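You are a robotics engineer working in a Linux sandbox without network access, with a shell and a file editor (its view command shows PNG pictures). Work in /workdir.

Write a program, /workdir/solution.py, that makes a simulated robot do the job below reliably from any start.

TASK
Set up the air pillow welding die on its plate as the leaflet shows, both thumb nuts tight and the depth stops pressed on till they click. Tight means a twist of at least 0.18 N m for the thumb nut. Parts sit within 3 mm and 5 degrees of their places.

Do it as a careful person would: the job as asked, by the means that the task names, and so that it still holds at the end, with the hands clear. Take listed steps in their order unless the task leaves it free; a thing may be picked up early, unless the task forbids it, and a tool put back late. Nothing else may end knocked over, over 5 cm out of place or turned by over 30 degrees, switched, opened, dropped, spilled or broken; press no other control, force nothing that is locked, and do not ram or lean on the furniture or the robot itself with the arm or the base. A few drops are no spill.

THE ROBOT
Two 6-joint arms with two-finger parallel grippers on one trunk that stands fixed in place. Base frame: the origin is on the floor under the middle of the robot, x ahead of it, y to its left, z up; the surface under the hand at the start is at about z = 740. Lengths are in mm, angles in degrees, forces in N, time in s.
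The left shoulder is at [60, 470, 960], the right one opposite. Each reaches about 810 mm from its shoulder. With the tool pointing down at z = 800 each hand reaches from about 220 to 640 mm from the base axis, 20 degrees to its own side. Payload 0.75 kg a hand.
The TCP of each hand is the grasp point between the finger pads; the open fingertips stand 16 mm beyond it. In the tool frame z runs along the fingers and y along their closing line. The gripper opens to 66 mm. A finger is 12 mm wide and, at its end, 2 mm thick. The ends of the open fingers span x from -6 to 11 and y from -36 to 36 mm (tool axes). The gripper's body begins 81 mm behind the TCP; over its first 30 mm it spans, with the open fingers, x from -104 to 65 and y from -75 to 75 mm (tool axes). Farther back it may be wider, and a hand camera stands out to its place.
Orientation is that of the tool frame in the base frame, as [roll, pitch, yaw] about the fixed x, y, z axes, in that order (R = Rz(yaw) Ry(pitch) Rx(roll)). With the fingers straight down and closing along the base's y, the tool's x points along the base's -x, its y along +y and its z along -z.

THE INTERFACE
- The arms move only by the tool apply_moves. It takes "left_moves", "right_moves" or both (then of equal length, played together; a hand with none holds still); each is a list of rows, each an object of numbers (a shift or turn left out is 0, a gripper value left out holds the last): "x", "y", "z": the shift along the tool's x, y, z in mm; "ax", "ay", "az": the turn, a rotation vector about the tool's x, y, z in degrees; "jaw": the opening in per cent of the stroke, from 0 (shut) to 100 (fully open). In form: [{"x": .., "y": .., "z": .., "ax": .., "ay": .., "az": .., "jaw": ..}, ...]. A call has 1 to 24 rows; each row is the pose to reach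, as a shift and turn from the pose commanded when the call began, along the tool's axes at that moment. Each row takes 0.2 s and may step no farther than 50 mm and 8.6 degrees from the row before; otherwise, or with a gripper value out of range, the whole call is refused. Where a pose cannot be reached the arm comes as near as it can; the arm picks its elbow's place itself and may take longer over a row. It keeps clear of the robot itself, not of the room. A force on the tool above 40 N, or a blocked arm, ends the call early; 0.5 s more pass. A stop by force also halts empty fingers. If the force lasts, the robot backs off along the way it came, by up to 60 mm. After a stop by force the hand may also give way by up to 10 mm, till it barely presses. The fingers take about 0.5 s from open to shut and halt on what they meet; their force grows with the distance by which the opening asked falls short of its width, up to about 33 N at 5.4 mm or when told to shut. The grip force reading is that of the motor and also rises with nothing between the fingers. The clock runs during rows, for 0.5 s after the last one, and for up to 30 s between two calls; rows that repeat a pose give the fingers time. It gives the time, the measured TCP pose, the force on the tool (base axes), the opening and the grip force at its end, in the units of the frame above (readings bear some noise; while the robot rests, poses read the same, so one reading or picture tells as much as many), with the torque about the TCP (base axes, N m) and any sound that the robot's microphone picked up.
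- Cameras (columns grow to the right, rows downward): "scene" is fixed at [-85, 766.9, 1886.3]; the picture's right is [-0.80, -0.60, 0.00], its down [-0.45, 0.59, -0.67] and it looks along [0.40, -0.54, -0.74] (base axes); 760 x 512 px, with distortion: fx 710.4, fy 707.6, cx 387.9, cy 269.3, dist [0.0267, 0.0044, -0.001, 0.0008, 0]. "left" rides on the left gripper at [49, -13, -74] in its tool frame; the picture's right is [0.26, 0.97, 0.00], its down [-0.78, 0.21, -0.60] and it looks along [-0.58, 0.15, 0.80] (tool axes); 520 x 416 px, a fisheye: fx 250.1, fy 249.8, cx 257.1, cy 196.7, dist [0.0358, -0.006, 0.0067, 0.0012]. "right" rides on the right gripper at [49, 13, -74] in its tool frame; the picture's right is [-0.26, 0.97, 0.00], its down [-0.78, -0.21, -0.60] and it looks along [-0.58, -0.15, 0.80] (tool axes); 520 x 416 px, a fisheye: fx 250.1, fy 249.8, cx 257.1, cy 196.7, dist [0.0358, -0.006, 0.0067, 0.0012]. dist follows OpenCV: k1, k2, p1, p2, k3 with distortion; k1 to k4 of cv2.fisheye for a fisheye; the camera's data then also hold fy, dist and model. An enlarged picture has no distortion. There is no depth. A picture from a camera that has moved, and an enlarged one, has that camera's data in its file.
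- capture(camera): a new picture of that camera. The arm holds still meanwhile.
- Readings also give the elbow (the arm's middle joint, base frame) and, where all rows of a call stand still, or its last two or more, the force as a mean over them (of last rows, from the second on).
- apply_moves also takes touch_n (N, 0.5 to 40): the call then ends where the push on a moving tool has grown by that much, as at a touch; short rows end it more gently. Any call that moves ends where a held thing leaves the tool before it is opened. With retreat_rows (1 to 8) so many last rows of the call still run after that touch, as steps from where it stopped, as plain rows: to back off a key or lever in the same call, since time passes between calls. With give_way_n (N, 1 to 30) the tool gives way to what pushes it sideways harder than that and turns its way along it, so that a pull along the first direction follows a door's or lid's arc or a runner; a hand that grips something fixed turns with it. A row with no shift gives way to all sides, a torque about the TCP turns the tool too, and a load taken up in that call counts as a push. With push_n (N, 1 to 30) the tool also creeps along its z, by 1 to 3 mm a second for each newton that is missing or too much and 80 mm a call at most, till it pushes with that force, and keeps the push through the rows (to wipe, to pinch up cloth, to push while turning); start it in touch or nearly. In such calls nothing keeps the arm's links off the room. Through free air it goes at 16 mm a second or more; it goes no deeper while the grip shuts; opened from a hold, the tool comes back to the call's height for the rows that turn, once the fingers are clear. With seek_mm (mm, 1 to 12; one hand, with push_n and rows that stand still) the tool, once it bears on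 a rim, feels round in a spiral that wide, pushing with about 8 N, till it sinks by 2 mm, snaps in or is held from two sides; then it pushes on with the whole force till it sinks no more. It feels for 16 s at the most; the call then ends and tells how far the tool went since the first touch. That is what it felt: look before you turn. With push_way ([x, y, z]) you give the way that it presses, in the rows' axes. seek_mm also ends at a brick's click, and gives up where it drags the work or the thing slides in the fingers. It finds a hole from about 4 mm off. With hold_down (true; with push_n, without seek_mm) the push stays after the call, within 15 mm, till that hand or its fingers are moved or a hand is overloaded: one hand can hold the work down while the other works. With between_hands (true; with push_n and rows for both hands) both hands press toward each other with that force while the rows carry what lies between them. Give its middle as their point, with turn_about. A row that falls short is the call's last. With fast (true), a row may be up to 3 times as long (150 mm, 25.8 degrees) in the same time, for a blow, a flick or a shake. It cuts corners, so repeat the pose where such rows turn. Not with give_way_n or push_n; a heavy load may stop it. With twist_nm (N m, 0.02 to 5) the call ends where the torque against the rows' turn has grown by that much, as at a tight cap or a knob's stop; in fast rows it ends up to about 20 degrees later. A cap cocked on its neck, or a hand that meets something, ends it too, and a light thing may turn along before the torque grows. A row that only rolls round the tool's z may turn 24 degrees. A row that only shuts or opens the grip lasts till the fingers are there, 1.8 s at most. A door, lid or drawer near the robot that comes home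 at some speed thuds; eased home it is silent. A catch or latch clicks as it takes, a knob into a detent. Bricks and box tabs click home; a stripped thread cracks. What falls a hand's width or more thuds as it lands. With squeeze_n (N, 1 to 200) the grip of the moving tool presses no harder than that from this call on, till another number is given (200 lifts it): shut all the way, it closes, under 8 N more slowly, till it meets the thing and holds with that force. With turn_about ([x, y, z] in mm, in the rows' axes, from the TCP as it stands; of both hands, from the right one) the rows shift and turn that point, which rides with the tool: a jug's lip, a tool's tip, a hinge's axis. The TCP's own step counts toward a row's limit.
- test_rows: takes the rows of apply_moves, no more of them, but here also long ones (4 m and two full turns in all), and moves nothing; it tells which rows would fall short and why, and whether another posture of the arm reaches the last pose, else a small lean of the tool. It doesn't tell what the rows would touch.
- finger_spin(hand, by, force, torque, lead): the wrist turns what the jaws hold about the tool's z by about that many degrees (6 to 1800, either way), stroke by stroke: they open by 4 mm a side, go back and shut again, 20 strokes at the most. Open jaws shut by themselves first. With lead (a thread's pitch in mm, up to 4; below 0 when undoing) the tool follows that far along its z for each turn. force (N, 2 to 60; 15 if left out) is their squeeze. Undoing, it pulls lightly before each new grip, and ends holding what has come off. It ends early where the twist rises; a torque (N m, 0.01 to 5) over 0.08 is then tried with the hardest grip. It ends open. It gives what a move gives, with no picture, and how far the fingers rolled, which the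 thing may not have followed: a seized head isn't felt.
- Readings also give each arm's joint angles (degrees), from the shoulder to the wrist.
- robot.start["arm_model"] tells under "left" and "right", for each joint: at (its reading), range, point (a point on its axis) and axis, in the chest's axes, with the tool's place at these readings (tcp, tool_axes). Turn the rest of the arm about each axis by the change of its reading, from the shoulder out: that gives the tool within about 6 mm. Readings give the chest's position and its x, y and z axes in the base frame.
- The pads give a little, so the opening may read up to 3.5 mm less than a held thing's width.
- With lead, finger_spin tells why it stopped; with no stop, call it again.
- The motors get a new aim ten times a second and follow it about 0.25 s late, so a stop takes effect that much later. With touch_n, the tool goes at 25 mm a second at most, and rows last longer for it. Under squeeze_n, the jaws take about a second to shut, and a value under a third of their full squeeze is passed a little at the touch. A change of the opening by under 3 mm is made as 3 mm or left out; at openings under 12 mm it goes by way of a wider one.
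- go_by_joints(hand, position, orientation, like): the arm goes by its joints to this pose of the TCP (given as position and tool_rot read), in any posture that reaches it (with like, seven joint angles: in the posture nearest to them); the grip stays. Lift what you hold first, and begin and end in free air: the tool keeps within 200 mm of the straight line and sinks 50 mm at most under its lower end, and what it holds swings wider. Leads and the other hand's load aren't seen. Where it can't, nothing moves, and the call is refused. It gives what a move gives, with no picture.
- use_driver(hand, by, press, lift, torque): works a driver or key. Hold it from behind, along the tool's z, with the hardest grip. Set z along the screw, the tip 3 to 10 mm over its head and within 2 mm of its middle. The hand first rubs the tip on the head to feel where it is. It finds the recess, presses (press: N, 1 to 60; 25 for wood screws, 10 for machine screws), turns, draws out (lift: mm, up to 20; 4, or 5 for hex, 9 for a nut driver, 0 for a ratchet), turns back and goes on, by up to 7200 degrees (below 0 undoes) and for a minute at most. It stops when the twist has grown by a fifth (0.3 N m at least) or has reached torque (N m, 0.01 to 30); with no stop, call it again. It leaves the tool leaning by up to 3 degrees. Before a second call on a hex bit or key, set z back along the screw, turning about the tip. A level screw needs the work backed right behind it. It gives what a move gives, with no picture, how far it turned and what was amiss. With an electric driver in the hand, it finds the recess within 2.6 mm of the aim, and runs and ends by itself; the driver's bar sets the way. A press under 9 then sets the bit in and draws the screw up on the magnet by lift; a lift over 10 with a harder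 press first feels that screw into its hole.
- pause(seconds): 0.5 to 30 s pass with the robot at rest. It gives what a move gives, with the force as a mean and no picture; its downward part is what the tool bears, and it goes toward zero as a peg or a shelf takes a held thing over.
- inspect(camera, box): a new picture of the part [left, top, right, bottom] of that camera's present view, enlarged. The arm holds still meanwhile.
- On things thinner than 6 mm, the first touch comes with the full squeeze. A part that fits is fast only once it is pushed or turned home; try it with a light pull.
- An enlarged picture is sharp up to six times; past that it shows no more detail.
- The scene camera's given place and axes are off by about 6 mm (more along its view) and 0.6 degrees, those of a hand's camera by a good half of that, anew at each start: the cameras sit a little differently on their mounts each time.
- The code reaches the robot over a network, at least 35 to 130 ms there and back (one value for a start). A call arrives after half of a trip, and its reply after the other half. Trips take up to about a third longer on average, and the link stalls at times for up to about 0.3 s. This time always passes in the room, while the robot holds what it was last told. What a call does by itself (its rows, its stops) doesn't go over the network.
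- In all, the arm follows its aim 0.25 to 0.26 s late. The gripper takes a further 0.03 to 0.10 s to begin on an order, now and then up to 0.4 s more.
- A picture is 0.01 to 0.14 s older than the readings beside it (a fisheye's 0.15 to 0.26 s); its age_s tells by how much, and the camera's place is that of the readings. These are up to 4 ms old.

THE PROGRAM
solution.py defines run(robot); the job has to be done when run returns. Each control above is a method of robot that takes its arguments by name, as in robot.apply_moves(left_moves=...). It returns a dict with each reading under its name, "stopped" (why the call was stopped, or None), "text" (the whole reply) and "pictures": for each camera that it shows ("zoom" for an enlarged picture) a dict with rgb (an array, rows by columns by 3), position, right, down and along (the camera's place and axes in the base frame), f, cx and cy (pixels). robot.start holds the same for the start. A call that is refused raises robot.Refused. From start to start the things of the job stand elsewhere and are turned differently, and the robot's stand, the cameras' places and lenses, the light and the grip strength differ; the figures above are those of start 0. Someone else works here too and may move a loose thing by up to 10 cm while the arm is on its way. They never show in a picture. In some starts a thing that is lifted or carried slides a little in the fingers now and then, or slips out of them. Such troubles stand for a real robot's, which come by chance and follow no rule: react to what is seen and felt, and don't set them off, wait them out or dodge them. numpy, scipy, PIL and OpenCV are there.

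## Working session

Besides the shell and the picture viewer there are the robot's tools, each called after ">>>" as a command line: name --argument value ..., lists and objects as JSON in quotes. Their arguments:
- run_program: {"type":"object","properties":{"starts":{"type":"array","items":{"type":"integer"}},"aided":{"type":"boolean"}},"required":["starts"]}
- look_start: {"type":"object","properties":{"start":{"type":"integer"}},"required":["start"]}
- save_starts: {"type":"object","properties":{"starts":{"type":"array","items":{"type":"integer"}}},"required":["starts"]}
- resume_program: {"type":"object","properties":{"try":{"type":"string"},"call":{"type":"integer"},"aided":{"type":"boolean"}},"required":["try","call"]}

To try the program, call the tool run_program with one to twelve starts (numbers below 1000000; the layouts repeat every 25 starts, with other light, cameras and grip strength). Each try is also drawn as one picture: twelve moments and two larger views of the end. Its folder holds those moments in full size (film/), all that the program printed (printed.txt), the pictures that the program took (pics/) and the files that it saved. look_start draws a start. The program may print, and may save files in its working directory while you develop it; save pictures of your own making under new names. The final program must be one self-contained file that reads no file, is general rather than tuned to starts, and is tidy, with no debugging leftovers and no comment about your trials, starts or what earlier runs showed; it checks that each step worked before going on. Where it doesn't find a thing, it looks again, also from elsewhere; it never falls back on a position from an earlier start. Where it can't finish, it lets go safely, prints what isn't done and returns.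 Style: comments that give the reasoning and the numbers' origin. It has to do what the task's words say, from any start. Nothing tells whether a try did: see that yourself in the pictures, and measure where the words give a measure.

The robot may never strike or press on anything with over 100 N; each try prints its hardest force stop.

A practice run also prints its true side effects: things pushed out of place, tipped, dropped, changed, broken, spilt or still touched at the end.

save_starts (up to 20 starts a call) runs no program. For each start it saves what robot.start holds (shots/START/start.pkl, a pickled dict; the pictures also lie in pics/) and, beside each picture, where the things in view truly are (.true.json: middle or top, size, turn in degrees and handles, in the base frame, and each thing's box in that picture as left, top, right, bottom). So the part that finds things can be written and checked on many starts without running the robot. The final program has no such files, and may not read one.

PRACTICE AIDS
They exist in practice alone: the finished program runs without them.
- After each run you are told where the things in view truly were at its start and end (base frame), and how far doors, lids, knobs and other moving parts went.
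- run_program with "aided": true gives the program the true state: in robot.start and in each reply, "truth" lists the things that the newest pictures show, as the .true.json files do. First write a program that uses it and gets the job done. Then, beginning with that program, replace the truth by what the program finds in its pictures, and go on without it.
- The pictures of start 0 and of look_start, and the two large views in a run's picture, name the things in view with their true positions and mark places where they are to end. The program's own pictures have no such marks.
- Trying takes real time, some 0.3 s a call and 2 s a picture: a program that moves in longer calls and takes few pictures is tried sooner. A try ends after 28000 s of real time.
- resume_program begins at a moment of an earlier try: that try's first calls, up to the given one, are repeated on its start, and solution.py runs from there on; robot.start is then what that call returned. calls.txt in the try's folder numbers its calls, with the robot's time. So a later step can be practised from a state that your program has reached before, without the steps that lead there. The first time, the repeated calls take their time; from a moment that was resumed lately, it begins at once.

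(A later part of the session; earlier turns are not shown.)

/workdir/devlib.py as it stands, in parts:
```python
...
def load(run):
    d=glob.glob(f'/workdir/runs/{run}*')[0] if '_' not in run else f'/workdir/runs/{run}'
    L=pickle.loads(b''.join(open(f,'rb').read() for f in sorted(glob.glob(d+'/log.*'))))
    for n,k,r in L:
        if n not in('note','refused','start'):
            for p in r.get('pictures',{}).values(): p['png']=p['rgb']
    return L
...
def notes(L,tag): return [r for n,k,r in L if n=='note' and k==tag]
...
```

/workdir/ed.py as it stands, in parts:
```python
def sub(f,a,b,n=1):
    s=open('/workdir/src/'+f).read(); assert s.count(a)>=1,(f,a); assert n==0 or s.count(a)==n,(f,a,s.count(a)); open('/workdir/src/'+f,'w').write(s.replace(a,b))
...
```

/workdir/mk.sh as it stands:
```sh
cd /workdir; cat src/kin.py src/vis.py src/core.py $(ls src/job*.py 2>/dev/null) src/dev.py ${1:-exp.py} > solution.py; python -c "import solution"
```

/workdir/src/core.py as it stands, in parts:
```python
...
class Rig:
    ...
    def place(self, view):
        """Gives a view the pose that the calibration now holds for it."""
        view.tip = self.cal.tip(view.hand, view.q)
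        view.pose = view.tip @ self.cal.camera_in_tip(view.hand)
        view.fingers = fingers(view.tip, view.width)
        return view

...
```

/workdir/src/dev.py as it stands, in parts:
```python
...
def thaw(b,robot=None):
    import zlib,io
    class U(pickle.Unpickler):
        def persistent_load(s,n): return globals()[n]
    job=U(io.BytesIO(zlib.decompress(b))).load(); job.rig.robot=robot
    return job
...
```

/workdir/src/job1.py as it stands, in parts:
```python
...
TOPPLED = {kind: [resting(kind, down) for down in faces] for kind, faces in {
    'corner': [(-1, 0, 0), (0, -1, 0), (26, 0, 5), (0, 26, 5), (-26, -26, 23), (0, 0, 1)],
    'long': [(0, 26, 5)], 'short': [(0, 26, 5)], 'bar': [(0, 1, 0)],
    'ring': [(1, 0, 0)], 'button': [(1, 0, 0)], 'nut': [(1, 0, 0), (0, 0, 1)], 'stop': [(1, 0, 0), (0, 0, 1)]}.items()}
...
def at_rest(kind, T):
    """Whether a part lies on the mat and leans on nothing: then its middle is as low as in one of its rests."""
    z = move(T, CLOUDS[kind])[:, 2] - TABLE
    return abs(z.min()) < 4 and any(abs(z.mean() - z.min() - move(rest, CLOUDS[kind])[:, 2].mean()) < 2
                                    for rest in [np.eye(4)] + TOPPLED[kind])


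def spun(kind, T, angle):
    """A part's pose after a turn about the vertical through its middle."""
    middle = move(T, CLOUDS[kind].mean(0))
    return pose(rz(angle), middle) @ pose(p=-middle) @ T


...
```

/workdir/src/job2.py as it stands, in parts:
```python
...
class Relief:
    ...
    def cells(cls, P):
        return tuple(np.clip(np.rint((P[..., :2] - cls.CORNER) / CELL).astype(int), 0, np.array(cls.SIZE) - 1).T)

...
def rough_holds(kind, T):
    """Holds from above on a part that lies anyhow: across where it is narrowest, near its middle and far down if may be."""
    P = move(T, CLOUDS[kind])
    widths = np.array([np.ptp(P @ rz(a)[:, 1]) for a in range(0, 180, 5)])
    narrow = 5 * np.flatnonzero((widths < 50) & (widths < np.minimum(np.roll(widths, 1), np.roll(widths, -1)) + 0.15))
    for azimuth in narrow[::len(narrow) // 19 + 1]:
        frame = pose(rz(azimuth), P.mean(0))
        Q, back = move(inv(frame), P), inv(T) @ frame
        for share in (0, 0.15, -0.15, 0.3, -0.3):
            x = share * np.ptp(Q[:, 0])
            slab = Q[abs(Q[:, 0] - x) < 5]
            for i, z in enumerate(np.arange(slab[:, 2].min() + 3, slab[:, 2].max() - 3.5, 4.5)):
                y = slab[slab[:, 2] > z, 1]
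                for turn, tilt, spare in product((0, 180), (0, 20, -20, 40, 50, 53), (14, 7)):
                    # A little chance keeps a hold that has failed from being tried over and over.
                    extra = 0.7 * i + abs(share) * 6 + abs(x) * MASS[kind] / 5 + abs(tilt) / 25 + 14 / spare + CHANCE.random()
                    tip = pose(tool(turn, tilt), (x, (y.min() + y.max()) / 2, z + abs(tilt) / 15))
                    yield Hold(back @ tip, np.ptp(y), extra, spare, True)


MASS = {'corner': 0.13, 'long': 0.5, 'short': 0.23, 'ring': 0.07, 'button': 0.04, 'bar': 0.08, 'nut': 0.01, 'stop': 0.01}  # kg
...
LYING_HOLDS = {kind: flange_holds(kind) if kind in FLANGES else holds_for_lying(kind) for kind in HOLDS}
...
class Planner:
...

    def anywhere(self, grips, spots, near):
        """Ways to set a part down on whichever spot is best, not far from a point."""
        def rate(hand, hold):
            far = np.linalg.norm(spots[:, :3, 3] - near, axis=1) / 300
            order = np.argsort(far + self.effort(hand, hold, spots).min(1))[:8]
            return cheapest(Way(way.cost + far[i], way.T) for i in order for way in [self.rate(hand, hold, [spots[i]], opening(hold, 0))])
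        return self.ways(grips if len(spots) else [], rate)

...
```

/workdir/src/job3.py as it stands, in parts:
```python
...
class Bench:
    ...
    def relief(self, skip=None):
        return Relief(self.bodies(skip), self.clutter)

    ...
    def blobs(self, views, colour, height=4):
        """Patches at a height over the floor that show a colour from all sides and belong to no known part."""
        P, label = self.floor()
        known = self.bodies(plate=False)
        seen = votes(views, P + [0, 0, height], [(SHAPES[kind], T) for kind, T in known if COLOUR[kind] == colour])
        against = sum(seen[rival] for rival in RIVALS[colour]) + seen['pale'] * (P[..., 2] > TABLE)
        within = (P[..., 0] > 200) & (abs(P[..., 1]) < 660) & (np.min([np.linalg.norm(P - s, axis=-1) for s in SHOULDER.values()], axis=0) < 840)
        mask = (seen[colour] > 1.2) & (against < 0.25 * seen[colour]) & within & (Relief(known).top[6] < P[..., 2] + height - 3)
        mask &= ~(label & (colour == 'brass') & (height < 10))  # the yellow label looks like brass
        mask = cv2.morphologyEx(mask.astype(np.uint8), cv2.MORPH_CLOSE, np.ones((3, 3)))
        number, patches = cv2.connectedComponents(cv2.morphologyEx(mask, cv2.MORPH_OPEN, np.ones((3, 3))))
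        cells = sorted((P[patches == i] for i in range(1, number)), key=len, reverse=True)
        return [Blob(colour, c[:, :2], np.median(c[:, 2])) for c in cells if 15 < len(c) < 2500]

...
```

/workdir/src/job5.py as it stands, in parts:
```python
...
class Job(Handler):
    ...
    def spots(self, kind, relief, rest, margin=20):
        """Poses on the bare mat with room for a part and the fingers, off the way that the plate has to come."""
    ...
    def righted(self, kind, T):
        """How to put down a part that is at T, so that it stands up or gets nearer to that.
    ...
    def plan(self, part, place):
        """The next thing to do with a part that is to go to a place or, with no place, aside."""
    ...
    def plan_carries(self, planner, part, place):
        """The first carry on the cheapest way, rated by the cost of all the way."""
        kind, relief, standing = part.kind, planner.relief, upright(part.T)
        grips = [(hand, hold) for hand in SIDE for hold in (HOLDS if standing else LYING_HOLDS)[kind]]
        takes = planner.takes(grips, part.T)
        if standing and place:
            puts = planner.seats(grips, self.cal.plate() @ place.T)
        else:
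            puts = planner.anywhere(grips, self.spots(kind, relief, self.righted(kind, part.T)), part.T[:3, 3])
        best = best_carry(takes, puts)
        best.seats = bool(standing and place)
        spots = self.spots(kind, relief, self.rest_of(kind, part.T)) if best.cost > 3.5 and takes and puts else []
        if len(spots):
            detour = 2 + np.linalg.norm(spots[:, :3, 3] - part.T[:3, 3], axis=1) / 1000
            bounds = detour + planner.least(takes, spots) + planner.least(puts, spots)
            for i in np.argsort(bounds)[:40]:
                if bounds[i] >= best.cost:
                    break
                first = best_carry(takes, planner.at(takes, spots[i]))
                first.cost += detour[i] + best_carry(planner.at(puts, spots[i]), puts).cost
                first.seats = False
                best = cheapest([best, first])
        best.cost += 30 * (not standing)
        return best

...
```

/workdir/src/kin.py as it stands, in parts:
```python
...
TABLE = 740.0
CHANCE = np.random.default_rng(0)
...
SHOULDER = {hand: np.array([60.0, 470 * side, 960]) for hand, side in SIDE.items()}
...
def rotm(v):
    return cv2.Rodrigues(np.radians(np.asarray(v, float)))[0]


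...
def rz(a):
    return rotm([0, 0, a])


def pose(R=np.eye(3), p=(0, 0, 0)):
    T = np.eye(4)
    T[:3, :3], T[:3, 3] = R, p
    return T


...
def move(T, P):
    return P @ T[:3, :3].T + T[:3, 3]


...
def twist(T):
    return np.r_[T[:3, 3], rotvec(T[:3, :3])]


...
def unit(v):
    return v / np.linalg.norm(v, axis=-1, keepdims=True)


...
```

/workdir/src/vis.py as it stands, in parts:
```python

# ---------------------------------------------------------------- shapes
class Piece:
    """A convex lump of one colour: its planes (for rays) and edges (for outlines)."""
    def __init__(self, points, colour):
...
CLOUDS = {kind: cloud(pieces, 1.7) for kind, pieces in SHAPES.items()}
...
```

View /workdir/pics/a.png

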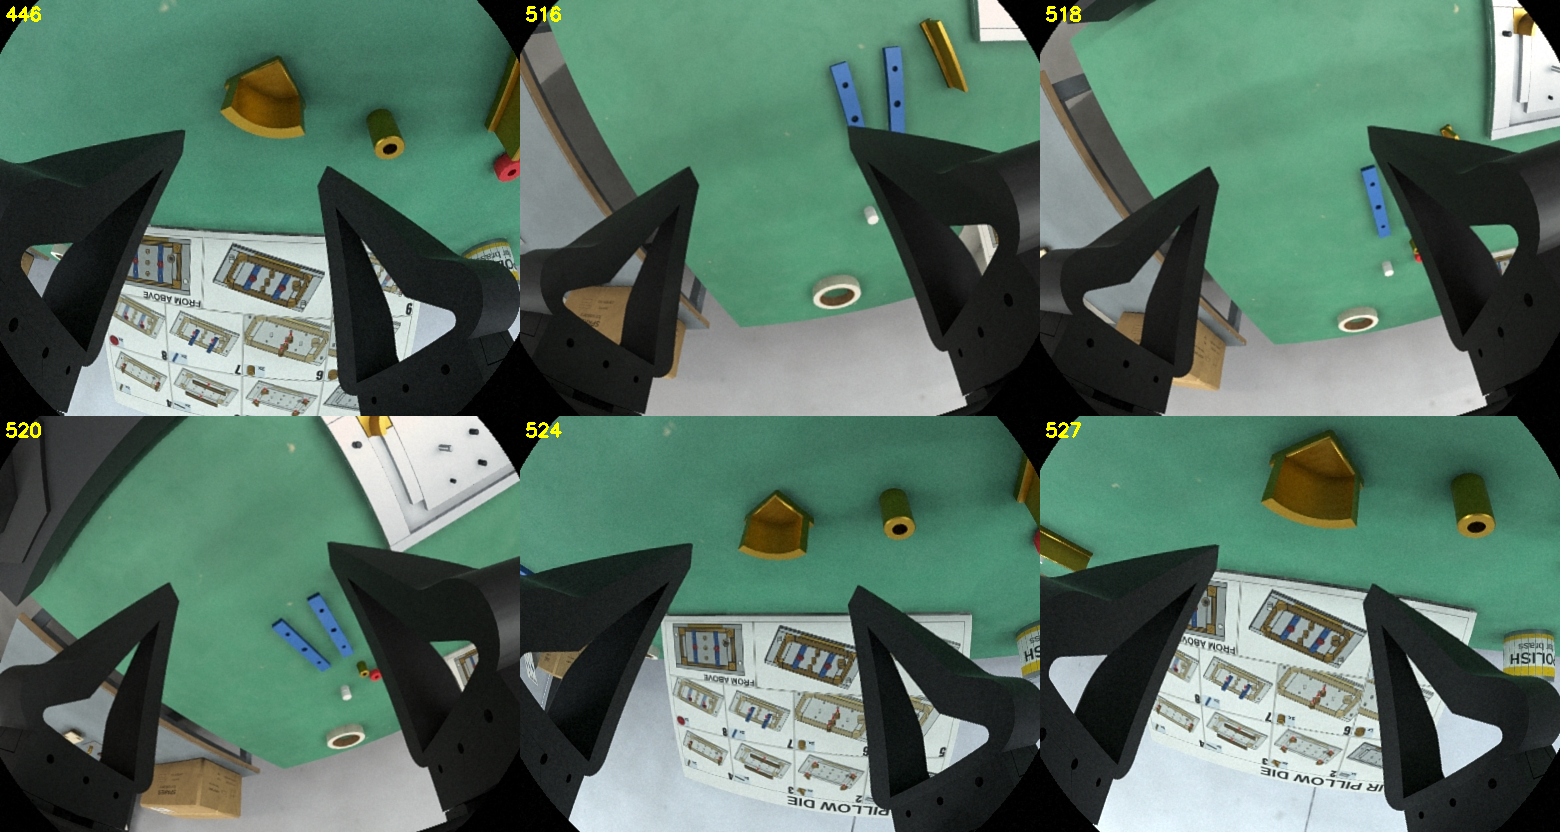

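```bash
cd /workdir; python - <<'E'
from ed import *
sub('job2.py',"""            slab = Q[abs(Q[:, 0] - x) < 5]
""","""            slab, narrower, wider = (Q[abs(Q[:, 0] - x) < half] for half in (5, 3, 10))
            taper = np.ptp(wider[:, 1]) - np.ptp(narrower[:, 1])  # the jaws would squeeze a wedge out
""")
sub('job2.py',"""                    extra = 0.7 * i + abs(share) * 6 + abs(x) * MASS[kind] / 5 + abs(tilt) / 25 + 14 / spare + CHANCE.random()
""","""                    extra = (0.7 * i + taper + abs(share) * 6 + abs(x) * MASS[kind] / 5 + abs(tilt) / 25 + 14 / spare
                             + CHANCE.random())
""")
sub('job2.py','''        """Ways to set a part down on whichever spot is best, not far from a point."""
        def rate(hand, hold):
            far = np.linalg.norm(spots[:, :3, 3] - near, axis=1) / 300
''','''        """Ways to set a part down on whichever spot is best: not far from a point, and easy to reach again."""
        def rate(hand, hold):
            far = np.linalg.norm(spots[:, :3, 3] - near, axis=1) / 300 + np.maximum(span(spots[:, :3, 3]) - handy, 0) / 20
''')
sub('job2.py',"def anywhere(self, grips, spots, near):","def anywhere(self, grips, spots, near, handy=520):")
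sub('job5.py',"self.righted(kind, part.T)), part.T[:3, 3])","self.righted(kind, part.T)), part.T[:3, 3], 620)")
sub('kin.py',"""

# ---------------------------------------------------------------- shapes""","""

def span(P):
    \"\"\"How far points are from the nearer shoulder, seen from above.\"\"\"
    return np.min([np.linalg.norm((P - shoulder)[..., :2], axis=-1) for shoulder in SHOULDER.values()], axis=0)


# ---------------------------------------------------------------- shapes""") if False else None
open('src/kin.py','a').write('''

def remoteness(P):
    """How far points are from the nearer shoulder, seen from above."""
    return np.min([np.linalg.norm((P - shoulder)[..., :2], axis=-1) for shoulder in SHOULDER.values()], axis=0)
''')
sub('job2.py',"span(spots[:, :3, 3])","remoteness(spots[:, :3, 3])")
sub('job3.py',"(np.min([np.linalg.norm(P - s, axis=-1) for s in SHOULDER.values()], axis=0) < 840)","(remoteness(P) < 810)")
E
sh mk.sh; head -3 src/vis.py; cat > t43.py <<'E'
exec(open('devlib.py').read())
import copy
seed=int(sys.argv[1]); N=int(sys.argv[2]); mode=sys.argv[3]; rng=np.random.default_rng(seed)
cks={}
if not glob.glob('cks.pkl'):
    for d in sorted(glob.glob('runs/042*')+glob.glob('runs/039*')):
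        for k in notes(load(d.split('/')[1]),'ck'):
            if k['name'][0]=='p' and k['name']!='p17': cks[d[5:],k['name']]=k['state']
    pickle.dump(cks,open('cks.pkl','wb'))
cks=pickle.load(open('cks.pkl','rb')); keys=list(cks)
from collections import Counter
C=Counter()
for it in range(N):
    key=keys[rng.integers(len(keys))]; job=thaw(cks[key]); place=[p for p in job.places if not p.done][0]
    parts=[p for p in job.loose if p.kind==place.kind]
    if not parts: continue
    part=parts[rng.integers(len(parts))]; relief=job.relief(part)
    for _ in range(50):
        a=rng.uniform(0,2*np.pi); r=rng.uniform(40,100)
        if mode=='stand': T=pose(p=(r*np.cos(a),r*np.sin(a),0))@spun(part.kind,part.T,rng.uniform(-30,30))
        else: T=pose(rz(rng.uniform(0,360)),(part.T[0,3]+r*np.cos(a)*.7,part.T[1,3]+r*np.sin(a)*.7,TABLE))@TOPPLED[part.kind][rng.integers(len(TOPPLED[part.kind]))]
        P=move(T,CLOUDS[part.kind])
        if relief.top[12][relief.cells(P)].max()<TABLE+1: break
    else: continue
    part.T=T0=T; seq=[]; t=time.time()
    for n in range(7):
        c=job.plan(part,place)
        if c.cost==np.inf: seq.append('INF'); break
        if c.seats: seq.append('seat'); break
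        seq.append('R' if c.cost>=60 and c.hold.rough and c.hold not in LYING_HOLDS[part.kind] else 'c')
        E=c.end
        if abs((E@c.hold.T)[2,1])>0.6:  # stood up
            ax=np.cross(E[:3,2],[0,0,1]); E=pose(rotm(unit(ax)*np.degrees(np.arccos(E[2,2])))@E[:3,:3],(E[0,3],E[1,3],TABLE))
        elif not at_rest(part.kind,E):
            R=min([np.eye(4)]+TOPPLED[part.kind][:-1 if len(TOPPLED[part.kind])>1 else None],key=lambda r:np.abs(r[2,:3]-E[2,:3]).sum()); E=pose(rz(rng.uniform(0,360)),(E[0,3],E[1,3],TABLE))@R
        part.T=E
    C[part.kind,' '.join(seq)]+=1
    if seq[-1]!='seat' or len(seq)>4: print(key,part.kind,twist(T0).round(),'far',remoteness(T0[:3,3]).round(),seq,twist(part.T).round(),round(time.time()-t),flush=True)
for k in sorted(C): print(k,C[k],end='; ')
E
timeout 560 python t43.py 1 150 stand
```

```text
# ---------------------------------------------------------------- shapes
('042_start64', 'p9') button [ 837. -327.  740.    0.   -0. -158.] far 790.0 ['INF'] [ 837. -327.  740.    0.   -0. -158.] 1
('042_start54', 'p6') short [ 790. -166.  741.   -0.    0.  156.] far 791.0 ['INF'] [ 790. -166.  741.   -0.    0.  156.] 0
('042_start52', 'p6') short [ 816. -137.  740.    0.   -0. -173.] far 826.0 ['INF'] [ 816. -137.  740.    0.   -0. -173.] 0
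('042_start53', 'p8') button [ 834.  223.  740.   -0.    0. -163.] far 813.0 ['INF'] [ 834.  223.  740.   -0.    0. -163.] 1
('042_start64', 'p10') button [ 806. -207.  740.    0.   -0. -165.] far 791.0 ['INF'] [ 806. -207.  740.    0.   -0. -165.] 1
('039_start33', 'p13') nut [793. 282. 740.   0.  -0. 149.] far 757.0 ['INF'] [793. 282. 740.   0.  -0. 149.] 0
('bar', 'seat') 8; ('button', 'INF') 3; ('button', 'R seat') 1; ('button', 'c seat') 2; ('button', 'seat') 24; ('corner', 'c seat') 1; ('corner', 'seat') 25; ('long', 'c seat') 1; ('long', 'seat') 22; ('nut', 'INF') 1; ('nut', 'R seat') 1; ('nut', 'c seat') 1; ('nut', 'seat') 17; ('ring', 'seat') 10; ('short', 'INF') 2; ('short', 'c seat') 9; ('short', 'seat') 4; ('stop', 'c seat') 3; ('stop', 'seat') 15; 
```

```bash
cd /workdir && ls && wc -l src/*.py && cat mk.sh
```

```text
_r.py
an1.py
cal.pkl
cks.pkl
devlib.py
ed.py
exp.py
expA.py
expB.py
fr.npy
ln.py
mk.sh
mont.py
pics
res.py
runs
shots
solution.py
src
src_bak_ctx3
src_bak_ctx4
src_bak_ctx5
src_bak_ctx6
src_bak_ctx7
src_bak_ctx8
start0
t1.py
t10.py
t11.py
t12.py
t13.py
t14.py
t15.py
t16.py
t17.py
t18.py
t19.py
t2.py
t20.py
t21.py
t22.py
t23.py
t24.py
t25.py
t26.py
t27.py
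t28.py
t29.py
t3.py
t30.py
t31.py
t32.py
t33.py
t34.py
t35.py
t36.py
t37.py
t38.py
t39.py
t4.py
t40.py
t41.py
t42.py
t43.py
t5.py
t6.py
t7.py
t8.py
t9.py
  287 src/core.py
   42 src/dev.py
  159 src/job1.py
  269 src/job2.py
  242 src/job3.py
  280 src/job4.py
  245 src/job5.py
  130 src/kin.py
  288 src/vis.py
 1942 total
cd /workdir; cat src/kin.py src/vis.py src/core.py $(ls src/job*.py 2>/dev/null) src/dev.py ${1:-exp.py} > solution.py; python -c "import solution"
```

```bash
cd /workdir && cat src/kin.py src/vis.py
```

```text
import pickle  # dev
import time
from contextlib import suppress
from itertools import chain, count, product

import cv2
import numpy as np
from scipy.linalg import block_diag
from scipy.spatial import ConvexHull
from scipy.spatial.transform import Rotation as Rot
from scipy.special import expit

# ---------------------------------------------------------------- poses and the arms' geometry
# Lengths are in mm and angles in degrees; a pose is a 4 x 4 matrix. The links are those of the robot's arm model.
TABLE = 740.0
CHANCE = np.random.default_rng(0)
SIDE = {'left': 1, 'right': -1}
SHOULDER = {hand: np.array([60.0, 470 * side, 960]) for hand, side in SIDE.items()}
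UPPER, FORE, HAND = np.array([59.55, 300.0]), 300.0, 199.7


def rotm(v):
    return cv2.Rodrigues(np.radians(np.asarray(v, float)))[0]


def rotvec(R):
    return np.degrees(Rot.from_matrix(R).as_rotvec())


def rx(a):
    return rotm([a, 0, 0])


def ry(a):
    return rotm([0, a, 0])


def rz(a):
    return rotm([0, 0, a])


def pose(R=np.eye(3), p=(0, 0, 0)):
    T = np.eye(4)
    T[:3, :3], T[:3, 3] = R, p
    return T


def inv(T):
    return pose(T[:3, :3].T, -T[:3, :3].T @ T[:3, 3])


def move(T, P):
    return P @ T[:3, :3].T + T[:3, 3]


def lifted(T, height):
    return pose(p=(0, 0, height)) @ T


def twist(T):
    return np.r_[T[:3, 3], rotvec(T[:3, :3])]


def untwist(x):
    return pose(rotm(x[3:]), x[:3])


def unit(v):
    return v / np.linalg.norm(v, axis=-1, keepdims=True)


def wrap(a):
    return (a + 180) % 360 - 180


def tool(azimuth, tilt):
    """Fingers down, with their tips leaning by `tilt` towards `azimuth`; they close across that direction."""
    return rz(azimuth) @ ry(180 - tilt)


TIP = pose(p=(3.6, 0, 16))  # the middle of the fingertips in the tool frame


def fk(hand, q):
    """The tool's pose at the joint angles q: waist, shoulder, elbow, forearm roll, wrist pitch, wrist roll."""
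    s = SIDE[hand]
    R = rz(-s * q[0]) @ ry(q[1])
    p = SHOULDER[hand] + R @ [UPPER[0], 0, UPPER[1]]
    R = R @ ry(q[2] - 90)
    p = p + R[:, 0] * FORE
    R = R @ rx(-s * q[3]) @ ry(q[4]) @ rx(-s * q[5]) @ ry(90)
    return pose(R, p + R[:, 2] * HAND)


def ik(hand, T):
    """The joint angles, elbow up, for one tool pose or a stack of them; NaN where out of reach."""
    s, upper, kink = SIDE[hand], np.hypot(*UPPER), np.arctan2(*UPPER)
    w = T[..., :3, 3] - T[..., :3, 2] * HAND - SHOULDER[hand]
    far = np.linalg.norm(w, axis=-1)
    d = np.where(far < upper + FORE, far, np.nan)
    waist, rise = np.arctan2(w[..., 1], w[..., 0]), np.arcsin(w[..., 2] / far)
    shoulder = np.pi / 2 - kink - rise - np.arccos((d * d + upper ** 2 - FORE ** 2) / (2 * upper * d))
    elbow = kink + np.arccos((d * d - upper ** 2 - FORE ** 2) / (2 * upper * FORE))
    # The forearm's axes, and the tool's axes in them, give the wrist's three angles.
    dip = shoulder + elbow - np.pi / 2
    along = np.stack([np.cos(waist) * np.cos(dip), np.sin(waist) * np.cos(dip), -np.sin(dip)], -1)
    across = np.stack([-np.sin(waist), np.cos(waist), 0 * waist], -1)
    M = np.stack([along, across, np.cross(along, across)], -2) @ T[..., :3, :3]
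    wrist = (-s * np.arctan2(M[..., 1, 2], -M[..., 2, 2]), np.arccos(np.clip(M[..., 0, 2], -1, 1)),
             -s * np.arctan2(M[..., 0, 1], -M[..., 0, 0]))
    return np.degrees(np.stack([-s * waist, shoulder, elbow, *wrist], -1))


def read_pose(reading, hand):
    turn = Rot.from_euler('xyz', reading[hand + '_tool_rot'], degrees=True)
    return pose(turn.as_matrix(), reading[hand + '_position'])


def read_q(reading, hand):
    """The third of the seven angles in a reading belongs to a joint that these arms don't have."""
    return np.delete(reading[hand + '_joint angles'], 2)


def reach(hand, T):
    return np.linalg.norm(T[:3, 3] - T[:3, 2] * HAND - SHOULDER[hand])


def remoteness(P):
    """How far points are from the nearer shoulder, seen from above."""
    return np.min([np.linalg.norm((P - shoulder)[..., :2], axis=-1) for shoulder in SHOULDER.values()], axis=0)


# ---------------------------------------------------------------- shapes
class Piece:
    """A convex lump of one colour: its planes (for rays) and edges (for outlines)."""
    def __init__(self, points, colour):
        self.points, self.colour = np.array(points, float), colour
        hull = ConvexHull(self.points)
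        self.planes, face = np.unique(np.round(hull.equations, 4) + 0.0, axis=0, return_inverse=True)
        face = face.ravel()
        edges = [(s[k - 1], s[k - 2], face[i], face[j])
                 for i, s in enumerate(hull.simplices) for k, j in enumerate(hull.neighbors[i])
                 if j > i and face[i] != face[j]]
        self.edges = np.array(edges)
        self.middle = (self.points.min(0) + self.points.max(0)) / 2
        self.radius = np.linalg.norm(self.points - self.middle, axis=1).max()


def box(x0, x1, y0, y1, z0, z1, colour, bevel=0.0):
    lo, hi = np.minimum([x0, y0, z0], [x1, y1, z1]), np.maximum([x0, y0, z0], [x1, y1, z1])
    signs = np.array([[i, j, k] for i in (-1, 1) for j in (-1, 1) for k in (-1, 1)])
    return Piece([(lo + hi) / 2 + s * ((hi - lo) / 2 - bevel * (1 - e)) for s in signs for e in np.eye(3)], colour)


def peg(x, y, r, z0, z1, colour, top=0.0, foot=0.0):
    a = np.radians(np.arange(0, 360, 10))
    rings = [(r - foot, z0), (r, z0 + foot), (r, z1 - top), (r - top, z1)]
    return Piece([(x + q * np.cos(t), y + q * np.sin(t), z) for q, z in rings for t in a], colour)


def hole(x, r, z):
    """The mouth of a hole, as a thin disc that is darker than the face around it."""
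    return peg(x, 0, r, z - 0.1, z + 0.02, 'hole')


def arc_wall(x, y, r0, r1, z0, z1, n=9):
    a = np.radians(np.linspace(0, 90, n + 1))
    return [Piece([(x + r * np.cos(t), y + r * np.sin(t), z) for r in (r0, r1) for t in a[i:i + 2] for z in (z0, z1)],
                  'brass') for i in range(n)]


def rule(half):
    return [box(-half, half, -7.85, 7.85, 0, 8, 'brass', 1.1), box(-half, half, -2.85, 2.85, 6, 34, 'brass', 0.7)]


def finger(side):
    """One finger in the tip frame at zero opening: a wedge whose face toes in by 6 degrees, and its round root."""
    wedge = [(5, 0, 0), (-5, 0, 0), (5, 1.5, 0), (-5, 1.5, 0),
             (19.9, 5, -50), (-23, 5, -50), (14.6, 24.3, -50), (-23, 24.3, -50)]
    root = [(x, y, z) for x in (-23, 14) for y, z in ((5, -50), (24, -50), (31, -56), (34, -66), (30, -88), (9, -88))]
    return [Piece([(x, side * y, z) for x, y, z in part], 'dark') for part in (wedge, root)]


FINGERS = {side: finger(side) for side in (-1, 1)}
# The rest of the hand in the tip frame: the fingers' rail, the camera in use, and the block opposite to it.
HAND_BODY = [box(-24, 18, -75, 75, -118, -90, 'dark'), box(32, 60, -26, 26, -110, -86, 'dark'),
             box(-124, -20, -27, 27, -152, -106, 'dark'), box(-30, 30, -40, 40, -230, -116, 'dark')]
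SHAPES = {
    'corner': [box(-17, 17, -17, 17, 0, 8, 'brass', 1.1)] + arc_wall(-17, -17, 23, 29, 6, 34),
    'long': rule(102.8),
    'short': rule(47.8),
    'ring': [peg(0, 0, 15, 0, 26, 'brass', 0.7, 1.2), hole(0, 11, 26), hole(0, 11, 0.08)],
    'button': [peg(0, 0, 9, 0, 26, 'brass', 0.7, 1.2), hole(0, 4.3, 26), hole(0, 4.3, 0.08)],
    'bar': [box(-71, 71, -10, 10, 0, 10, 'blue', 0.3), hole(0, 4.9, 10), hole(45, 3.7, 10), hole(-45, 3.7, 10)],
    'nut': [peg(0, 0, 12.5, 2.8, 14, 'red', 0.1, 0.1), peg(0, 0, 9.3, 0, 4, 'red', 0.1, 0.1), hole(0, 4.35, 14), hole(0, 4.35, 0.08)],
    'stop': [peg(0, 0, 9, 0, 24, 'pale', 0.8, 0.8), hole(0, 4.3, 0.08)],
    # The plate's outer sides mirror the mat, so they count as green.
    'plate': [box(-99, 99, -171, 171, 0, 10, 'pale')]
             + [box(83.5 * s, 99.8 * s, -171.8, 171.8, 9, 18, 'pale') for s in (-1, 1)]
             + [box(-90, 90, 138.5 * s, 171.8 * s, 9, 18, 'pale') for s in (-1, 1)]
             + [box(99.8 * s, 100 * s, -172, 172, 0, 17.8, 'green') for s in (-1, 1)]
             + [box(-100, 100, 171.8 * s, 172 * s, 0, 17.8, 'green') for s in (-1, 1)]
             + [box(-66.5, 66.5, -103.5, 103.5, 9, 18, 'pale'), box(-48.5, 48.5, -121.5, 121.5, 9, 18, 'pale')]
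             + [peg(x, y, 3, 17, 26, 'dark', 1.4) for x in (-45, 45) for y in (-55, 55)]
             + [peg(x, 0, 4, 17, 30, 'dark', 1.3) for x in (-42, 0, 42)]
             + [peg(50 * s, 156 * s, 4, 17, 30, 'dark', 1.3) for s in (-1, 1)]
             + [peg(-26, 99, 10.6, 17, 28, 'dark', 1.3)]
             + [peg(0, y, 4, 17, 39, 'pale', 1.2) for y in (-55, 55)],
}
COLOUR = {kind: pieces[0].colour for kind, pieces in SHAPES.items()}
RULES = ('long', 'short')
LIKE_AFTER = {'corner': 360, 'long': 180, 'short': 180, 'bar': 180}  # a turn by so much; the other parts are round


def cloud(pieces, step):
    """Points all over the pieces' surface."""
    points = []
    for p in pieces:
        axes = [np.linspace(a, b, int((b - a) / step) + 2) for a, b in zip(p.points.min(0), p.points.max(0))]
        grid = np.stack(np.meshgrid(*axes), -1).reshape(-1, 3)
        depth = (grid @ p.planes[:, :3].T + p.planes[:, 3]).max(1)
        points += [grid[(depth < 0.01) & (depth > -step)], p.points]
        if len(p.edges) < 40:
            points += [np.linspace(a, b, int(np.linalg.norm(b - a) / step) + 2) for a, b in p.points[p.edges[:, :2]]]
    return np.vstack(points)


CLOUDS = {kind: cloud(pieces, 1.7) for kind, pieces in SHAPES.items()}
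FINGER_CLOUD = {s: cloud(FINGERS[s][:1], 3.5) for s in (-1, 1)}
ROOT_CLOUD = {s: cloud(FINGERS[s][1:], 10) for s in (-1, 1)}
BODY_CLOUD = cloud(HAND_BODY, 14)


# ---------------------------------------------------------------- pictures
class View:
    """A picture with its lens; `pose` is where the camera is believed to be."""
    def __init__(self, picture, camera_pose=None, mat=None):
        self.rgb = picture['rgb'].astype(np.float32)
        self.f = np.array([picture['f'], picture.get('fy', picture['f'])])
        self.c = np.array([picture['cx'], picture['cy']])
        self.model, self.dist = picture.get('model'), picture.get('dist')
        axes = np.stack([picture[k] for k in ('right', 'down', 'along')], 1)
        self.given = pose(Rot.from_matrix(axes).as_matrix(), picture['position'])
        self.pose = self.given if camera_pose is None else camera_pose
        self.zoom, self.fingers = self.f[0] / 250, []
        self.gain = np.float32([0.6, 1, 0.85] / (table_colour(self.rgb) if mat is None else mat))

    def project(self, P):
        P = (P - self.pose[:3, 3]) @ self.pose[:3, :3]
        r = np.maximum(np.hypot(P[..., 0], P[..., 1]), 1e-9)
        t = np.minimum(np.arctan2(r, P[..., 2]), 1.4)
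        if self.model == 'fisheye':
            t = t * np.polyval([*self.dist[::-1], 1], t * t)
        else:
            t = np.tan(t)
        return self.c + self.f * P[..., :2] * (t / r)[..., None]

    def at(self, uv):
        uv = uv.astype(np.float32)
        return cv2.remap(self.rgb, uv[..., 0], uv[..., 1], cv2.INTER_LINEAR)

    def inside(self, uv, margin=3):
        h, w = self.rgb.shape[:2]
        ok = (uv > margin).all(-1) & (uv[..., 0] < w - 1 - margin) & (uv[..., 1] < h - 1 - margin)
        if self.model == 'fisheye':
            ok &= np.linalg.norm(uv - self.c, axis=-1) < 258
        return ok


def first_hits(eye, rays, bodies):
    """Distance and colour of what each ray from `eye` meets first among bodies (pieces, pose)."""
    depth, colour = np.full(len(rays), np.inf), np.full(len(rays), 'green', dtype=object)
    for pieces, T in bodies:
        o, d = move(inv(T), eye), rays @ T[:3, :3]
        for p in pieces:
            to = p.middle - o
            near = np.flatnonzero(to @ to - np.maximum(d @ to, 0) ** 2 < p.radius ** 2 + 1)
            if not len(near):
                continue
            slope = d[near] @ p.planes[:, :3].T
            slope[slope == 0] = 1e-12
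            t = -(p.planes[:, :3] @ o + p.planes[:, 3]) / slope
            enter, leave = np.where(slope < 0, t, -np.inf).max(1), np.where(slope > 0, t, np.inf).min(1)
            hit = (enter < leave) & (enter > 0) & (enter < depth[near])
            depth[near[hit]], colour[near[hit]] = enter[hit], p.colour
    return depth, colour


def outline(view, bodies, others=(), spacing=4.0):
    """Visible points where the bodies' colour should end: places, outward normals, colours in and out."""
    eye = view.pose[:3, 3]
    P, N, inner = [], [], []
    for pieces, T in bodies:
        o = move(inv(T), eye)
        for p in pieces:
            front = p.planes[:, :3] @ o + p.planes[:, 3] > 0
            e = p.edges[front[p.edges[:, 2]] != front[p.edges[:, 3]]]
            if not len(e):
                continue
            a, along = p.points[e[:, 0]], p.points[e[:, 1]] - p.points[e[:, 0]]
            angle = np.linalg.norm(unit(a + along - o) - unit(a - o), axis=1)
            ends = np.r_[0, np.cumsum(angle)]
            at = np.arange(0.5, ends[-1] * view.f[0] / spacing) * spacing / view.f[0]
            i = np.minimum(np.searchsorted(ends, at) - 1, len(e) - 1)
            q = a[i] + along[i] * ((at - ends[i]) / angle[i])[:, None]
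            n = unit(np.cross(along[i], q - o))
            n *= np.sign(((q - p.points.mean(0)) * n).sum(1))[:, None]
            P.append(move(T, q)), N.append(n @ T[:3, :3].T)
            inner += [p.colour] * len(q)
    if not P:
        return [np.zeros(0)] * 4
    P, N, inner = np.vstack(P), np.vstack(N), np.array(inner, dtype=object)
    keep = view.inside(view.project(P))
    P, N, inner = P[keep], N[keep], inner[keep]
    far = np.linalg.norm(P - eye, axis=1)
    px = (far / view.f[0])[:, None]
    everything = list(bodies) + list(others)
    d_out, outer = first_hits(eye, unit(P + 1.5 * px * N - eye), everything)
    d_in, seen = first_hits(eye, unit(P - 0.7 * px * N - eye), everything)
    keep = (seen == inner) & (outer != inner) & (d_out > far - 1.5) & (np.isfinite(d_in))
    return P[keep], N[keep], inner[keep], outer[keep]


def table_colour(rgb):
    """Mean colour of the green mat, which serves as the reference for white balance and brightness."""
    c = rgb[::4, ::4].reshape(-1, 3).astype(float)
    mat = c[(c[:, 0] < 0.78 * c[:, 1]) & (c[:, 2] < 1.02 * c[:, 1]) & (c[:, 2] > 0.65 * c[:, 1]) & (c[:, 1] > 50)]
    return np.median(mat, axis=0) if len(mat) > 50 else None


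def likeness(c):
    """How much each white-balanced colour (the mat reads 0.6, 1, 0.85) looks like each material, 0 to 1."""
    r, g, b = c[..., 0] + 0.02, c[..., 1] + 0.02, c[..., 2] + 0.02
    v, rg, bg = np.maximum(np.maximum(r, g), b), np.log(r / g), np.log(b / g)
    step = lambda x, at, width: expit((x - at) / width)
    lit = step(v, 0.3, 0.05)
    red = step(rg, 0.6, 0.08) * step(bg, -0.6, 0.1)
    blue = step(bg, 0.26, 0.04) * step(-rg, 0.16, 0.04)
    brass = step(-bg, 0.4, 0.06) * step(rg, -0.4, 0.06) * (1 - red) * step(v, 0.12, 0.02)
    rest = (1 - red) * (1 - blue) * (1 - brass)
    green = rest * step(-rg, 0.27, 0.05)
    return {'red': red, 'blue': blue, 'brass': brass, 'green': green * step(v, 0.2, 0.04),
            'pale': (rest - green) * step(v, 0.45, 0.08), 'dark': (rest - green * lit) * step(-v, -0.55, 0.08)}


def find_edges(view, P, N, inner, outer, span):
    """Searches `span` px along each outline normal for the step from the inner to the outer colour."""
    uv = view.project(P)
    t = unit(view.project(P + 0.1 * np.cross(N, unit(P - view.pose[:3, 3]))) - uv)
    n = np.stack([t[:, 1], -t[:, 0]], 1)
    n *= np.sign((n * (view.project(P + 0.1 * N) - uv)).sum(1))[:, None]
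    s = np.arange(-span - 3, span + 3.1, 0.5)
    line = uv[:, None] + n[:, None] * s[:, None]
    c = sum(view.at(line + k * t[:, None]) for k in (-1, 0, 1)) / 3 * view.gain
    like = likeness(c)
    like['hole'] = np.clip(1.6 - 2 * c.sum(2) / (c.sum(2).max(1, keepdims=True) + 0.01), 0, 1)
    # Seen at a grazing angle over the plate, brass mirrors it and is only a little yellower than the plate is.
    blueness = np.log((c[..., 2] + 0.05) / (c[..., 0] + 0.05))
    tinted = expit((blueness.max(1, keepdims=True) - blueness - 0.13) / 0.025) * (outer == 'pale')[:, None]
    like['brass'] = np.maximum(like['brass'], tinted)
    is_in, is_out = np.zeros(c.shape[:2]), np.zeros(c.shape[:2])
    for name, m in like.items():
        is_in[inner == name], is_out[outer == name] = m[inner == name], m[outer == name]
    slope = np.linalg.norm(c[:, 2:] - c[:, :-2], axis=2)[:, 4:-4]
    fits = np.clip(is_in[:, 1:-9] - is_in[:, 9:-1], 0, 1) * (0.3 + 0.7 * is_out[:, 9:-1]) * view.inside(line[:, 5:-5])
    s = s[5:-5]
    score = fits * np.sqrt(slope) * np.exp(-0.5 * (s / span) ** 2)
    i = 1 + np.argmax(score[:, 1:-1], axis=1)
    k = np.arange(len(P))
    # The centre of the colour slope around the best step gives the edge to a fraction of a pixel.
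    j = np.clip(i[:, None] + np.arange(-3, 4), 0, len(s) - 1)
    w = slope[k[:, None], j] ** 3 + 1e-12
    at = (w * s[j]).sum(1) / w.sum(1)
    # Light spills over into the darker side, by about 0.3 px at a black and white edge.
    inside, outside = c[k, i].sum(1), c[k, i + 10].sum(1)
    at -= 0.4 * (inside - outside) / (inside + outside + 0.1)
    return uv + n * at[:, None], n, fits[k, i] > 0.2


class Fit:
    """Pose of a rigid thing, with its covariance (own axes; mm, degrees) and the share of its outline found."""
    def __init__(self, T, cov, share, count):
        self.T, self.cov, self.share, self.count = T, cov, share, count


def fit_pose(views, group, T0, sigma, others=(), spans=(12, 6, 3, 2), start=None):
    """Fits a group of (pieces, offset) to the pictures, beginning at T0, which is trusted to `sigma`."""
    T, swell = T0 if start is None else start, 0.0
    # A seventh unknown lets all edges lie a little wide or narrow, as gloss makes them: 0.2 mm is likely.
    prior = block_diag(np.diag(1 / np.square(sigma)) if np.ndim(sigma) == 1 else np.linalg.inv(sigma), 1 / 0.2 ** 2)
    for span in spans:
        seen, total = [], 0
        for view in views:
            P, N, inner, outer = outline(view, [(p, T @ o) for p, o in group], view.fingers + list(others))
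            total += len(P)
            if len(P):
                uv, n, ok = find_edges(view, P, N, inner, outer, span * view.zoom ** 0.7)
                seen.append((view, move(inv(T), P[ok]), uv[ok], n[ok]))
        if sum(len(s[1]) for s in seen) < 6:
            return Fit(T, np.linalg.inv(prior)[:6, :6], 0.0, 0)
        for scale in (span / 2, span / 3, span / 4, span / 5):
            J, res, w = [], [], []
            for view, Q, uv, n in seen:
                at = view.project(move(T, Q))
                g = np.stack([((view.project(move(T, Q + 0.05 * e)) - at) * n).sum(1) / 0.05 for e in np.eye(3)], 1)
                J.append(np.c_[g, np.radians(np.cross(Q, g)), np.linalg.norm(g, axis=1)])
                res.append(((at - uv) * n).sum(1) + swell * J[-1][:, 6])
                w.append(1 / (view.zoom * (1 + (res[-1] / (scale * view.zoom ** 0.7)) ** 2)) ** 2)
            J, res, w = np.vstack(J), np.concatenate(res), np.concatenate(w)
            # Neighbouring points share their errors, so each counts as good to 1 px of the whole picture only.
            H = J.T @ (w[:, None] * J) + prior
            change = -np.linalg.solve(H, J.T @ (w * res) + prior @ np.r_[twist(inv(T0) @ T), swell])
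            T, swell = T @ untwist(change[:6]), swell + change[6]
    good = sum(int((np.abs(r) < 1.2 * view.zoom ** 0.4).sum())
               for (view, *_), r in zip(seen, np.split(res, np.cumsum([len(s[1]) for s in seen]))))
    fit = Fit(T, np.linalg.inv(H)[:6, :6], good / total, good)
    fit.seen, fit.res, fit.w, fit.swell = seen, res, w, swell  # dev
    return fit
```

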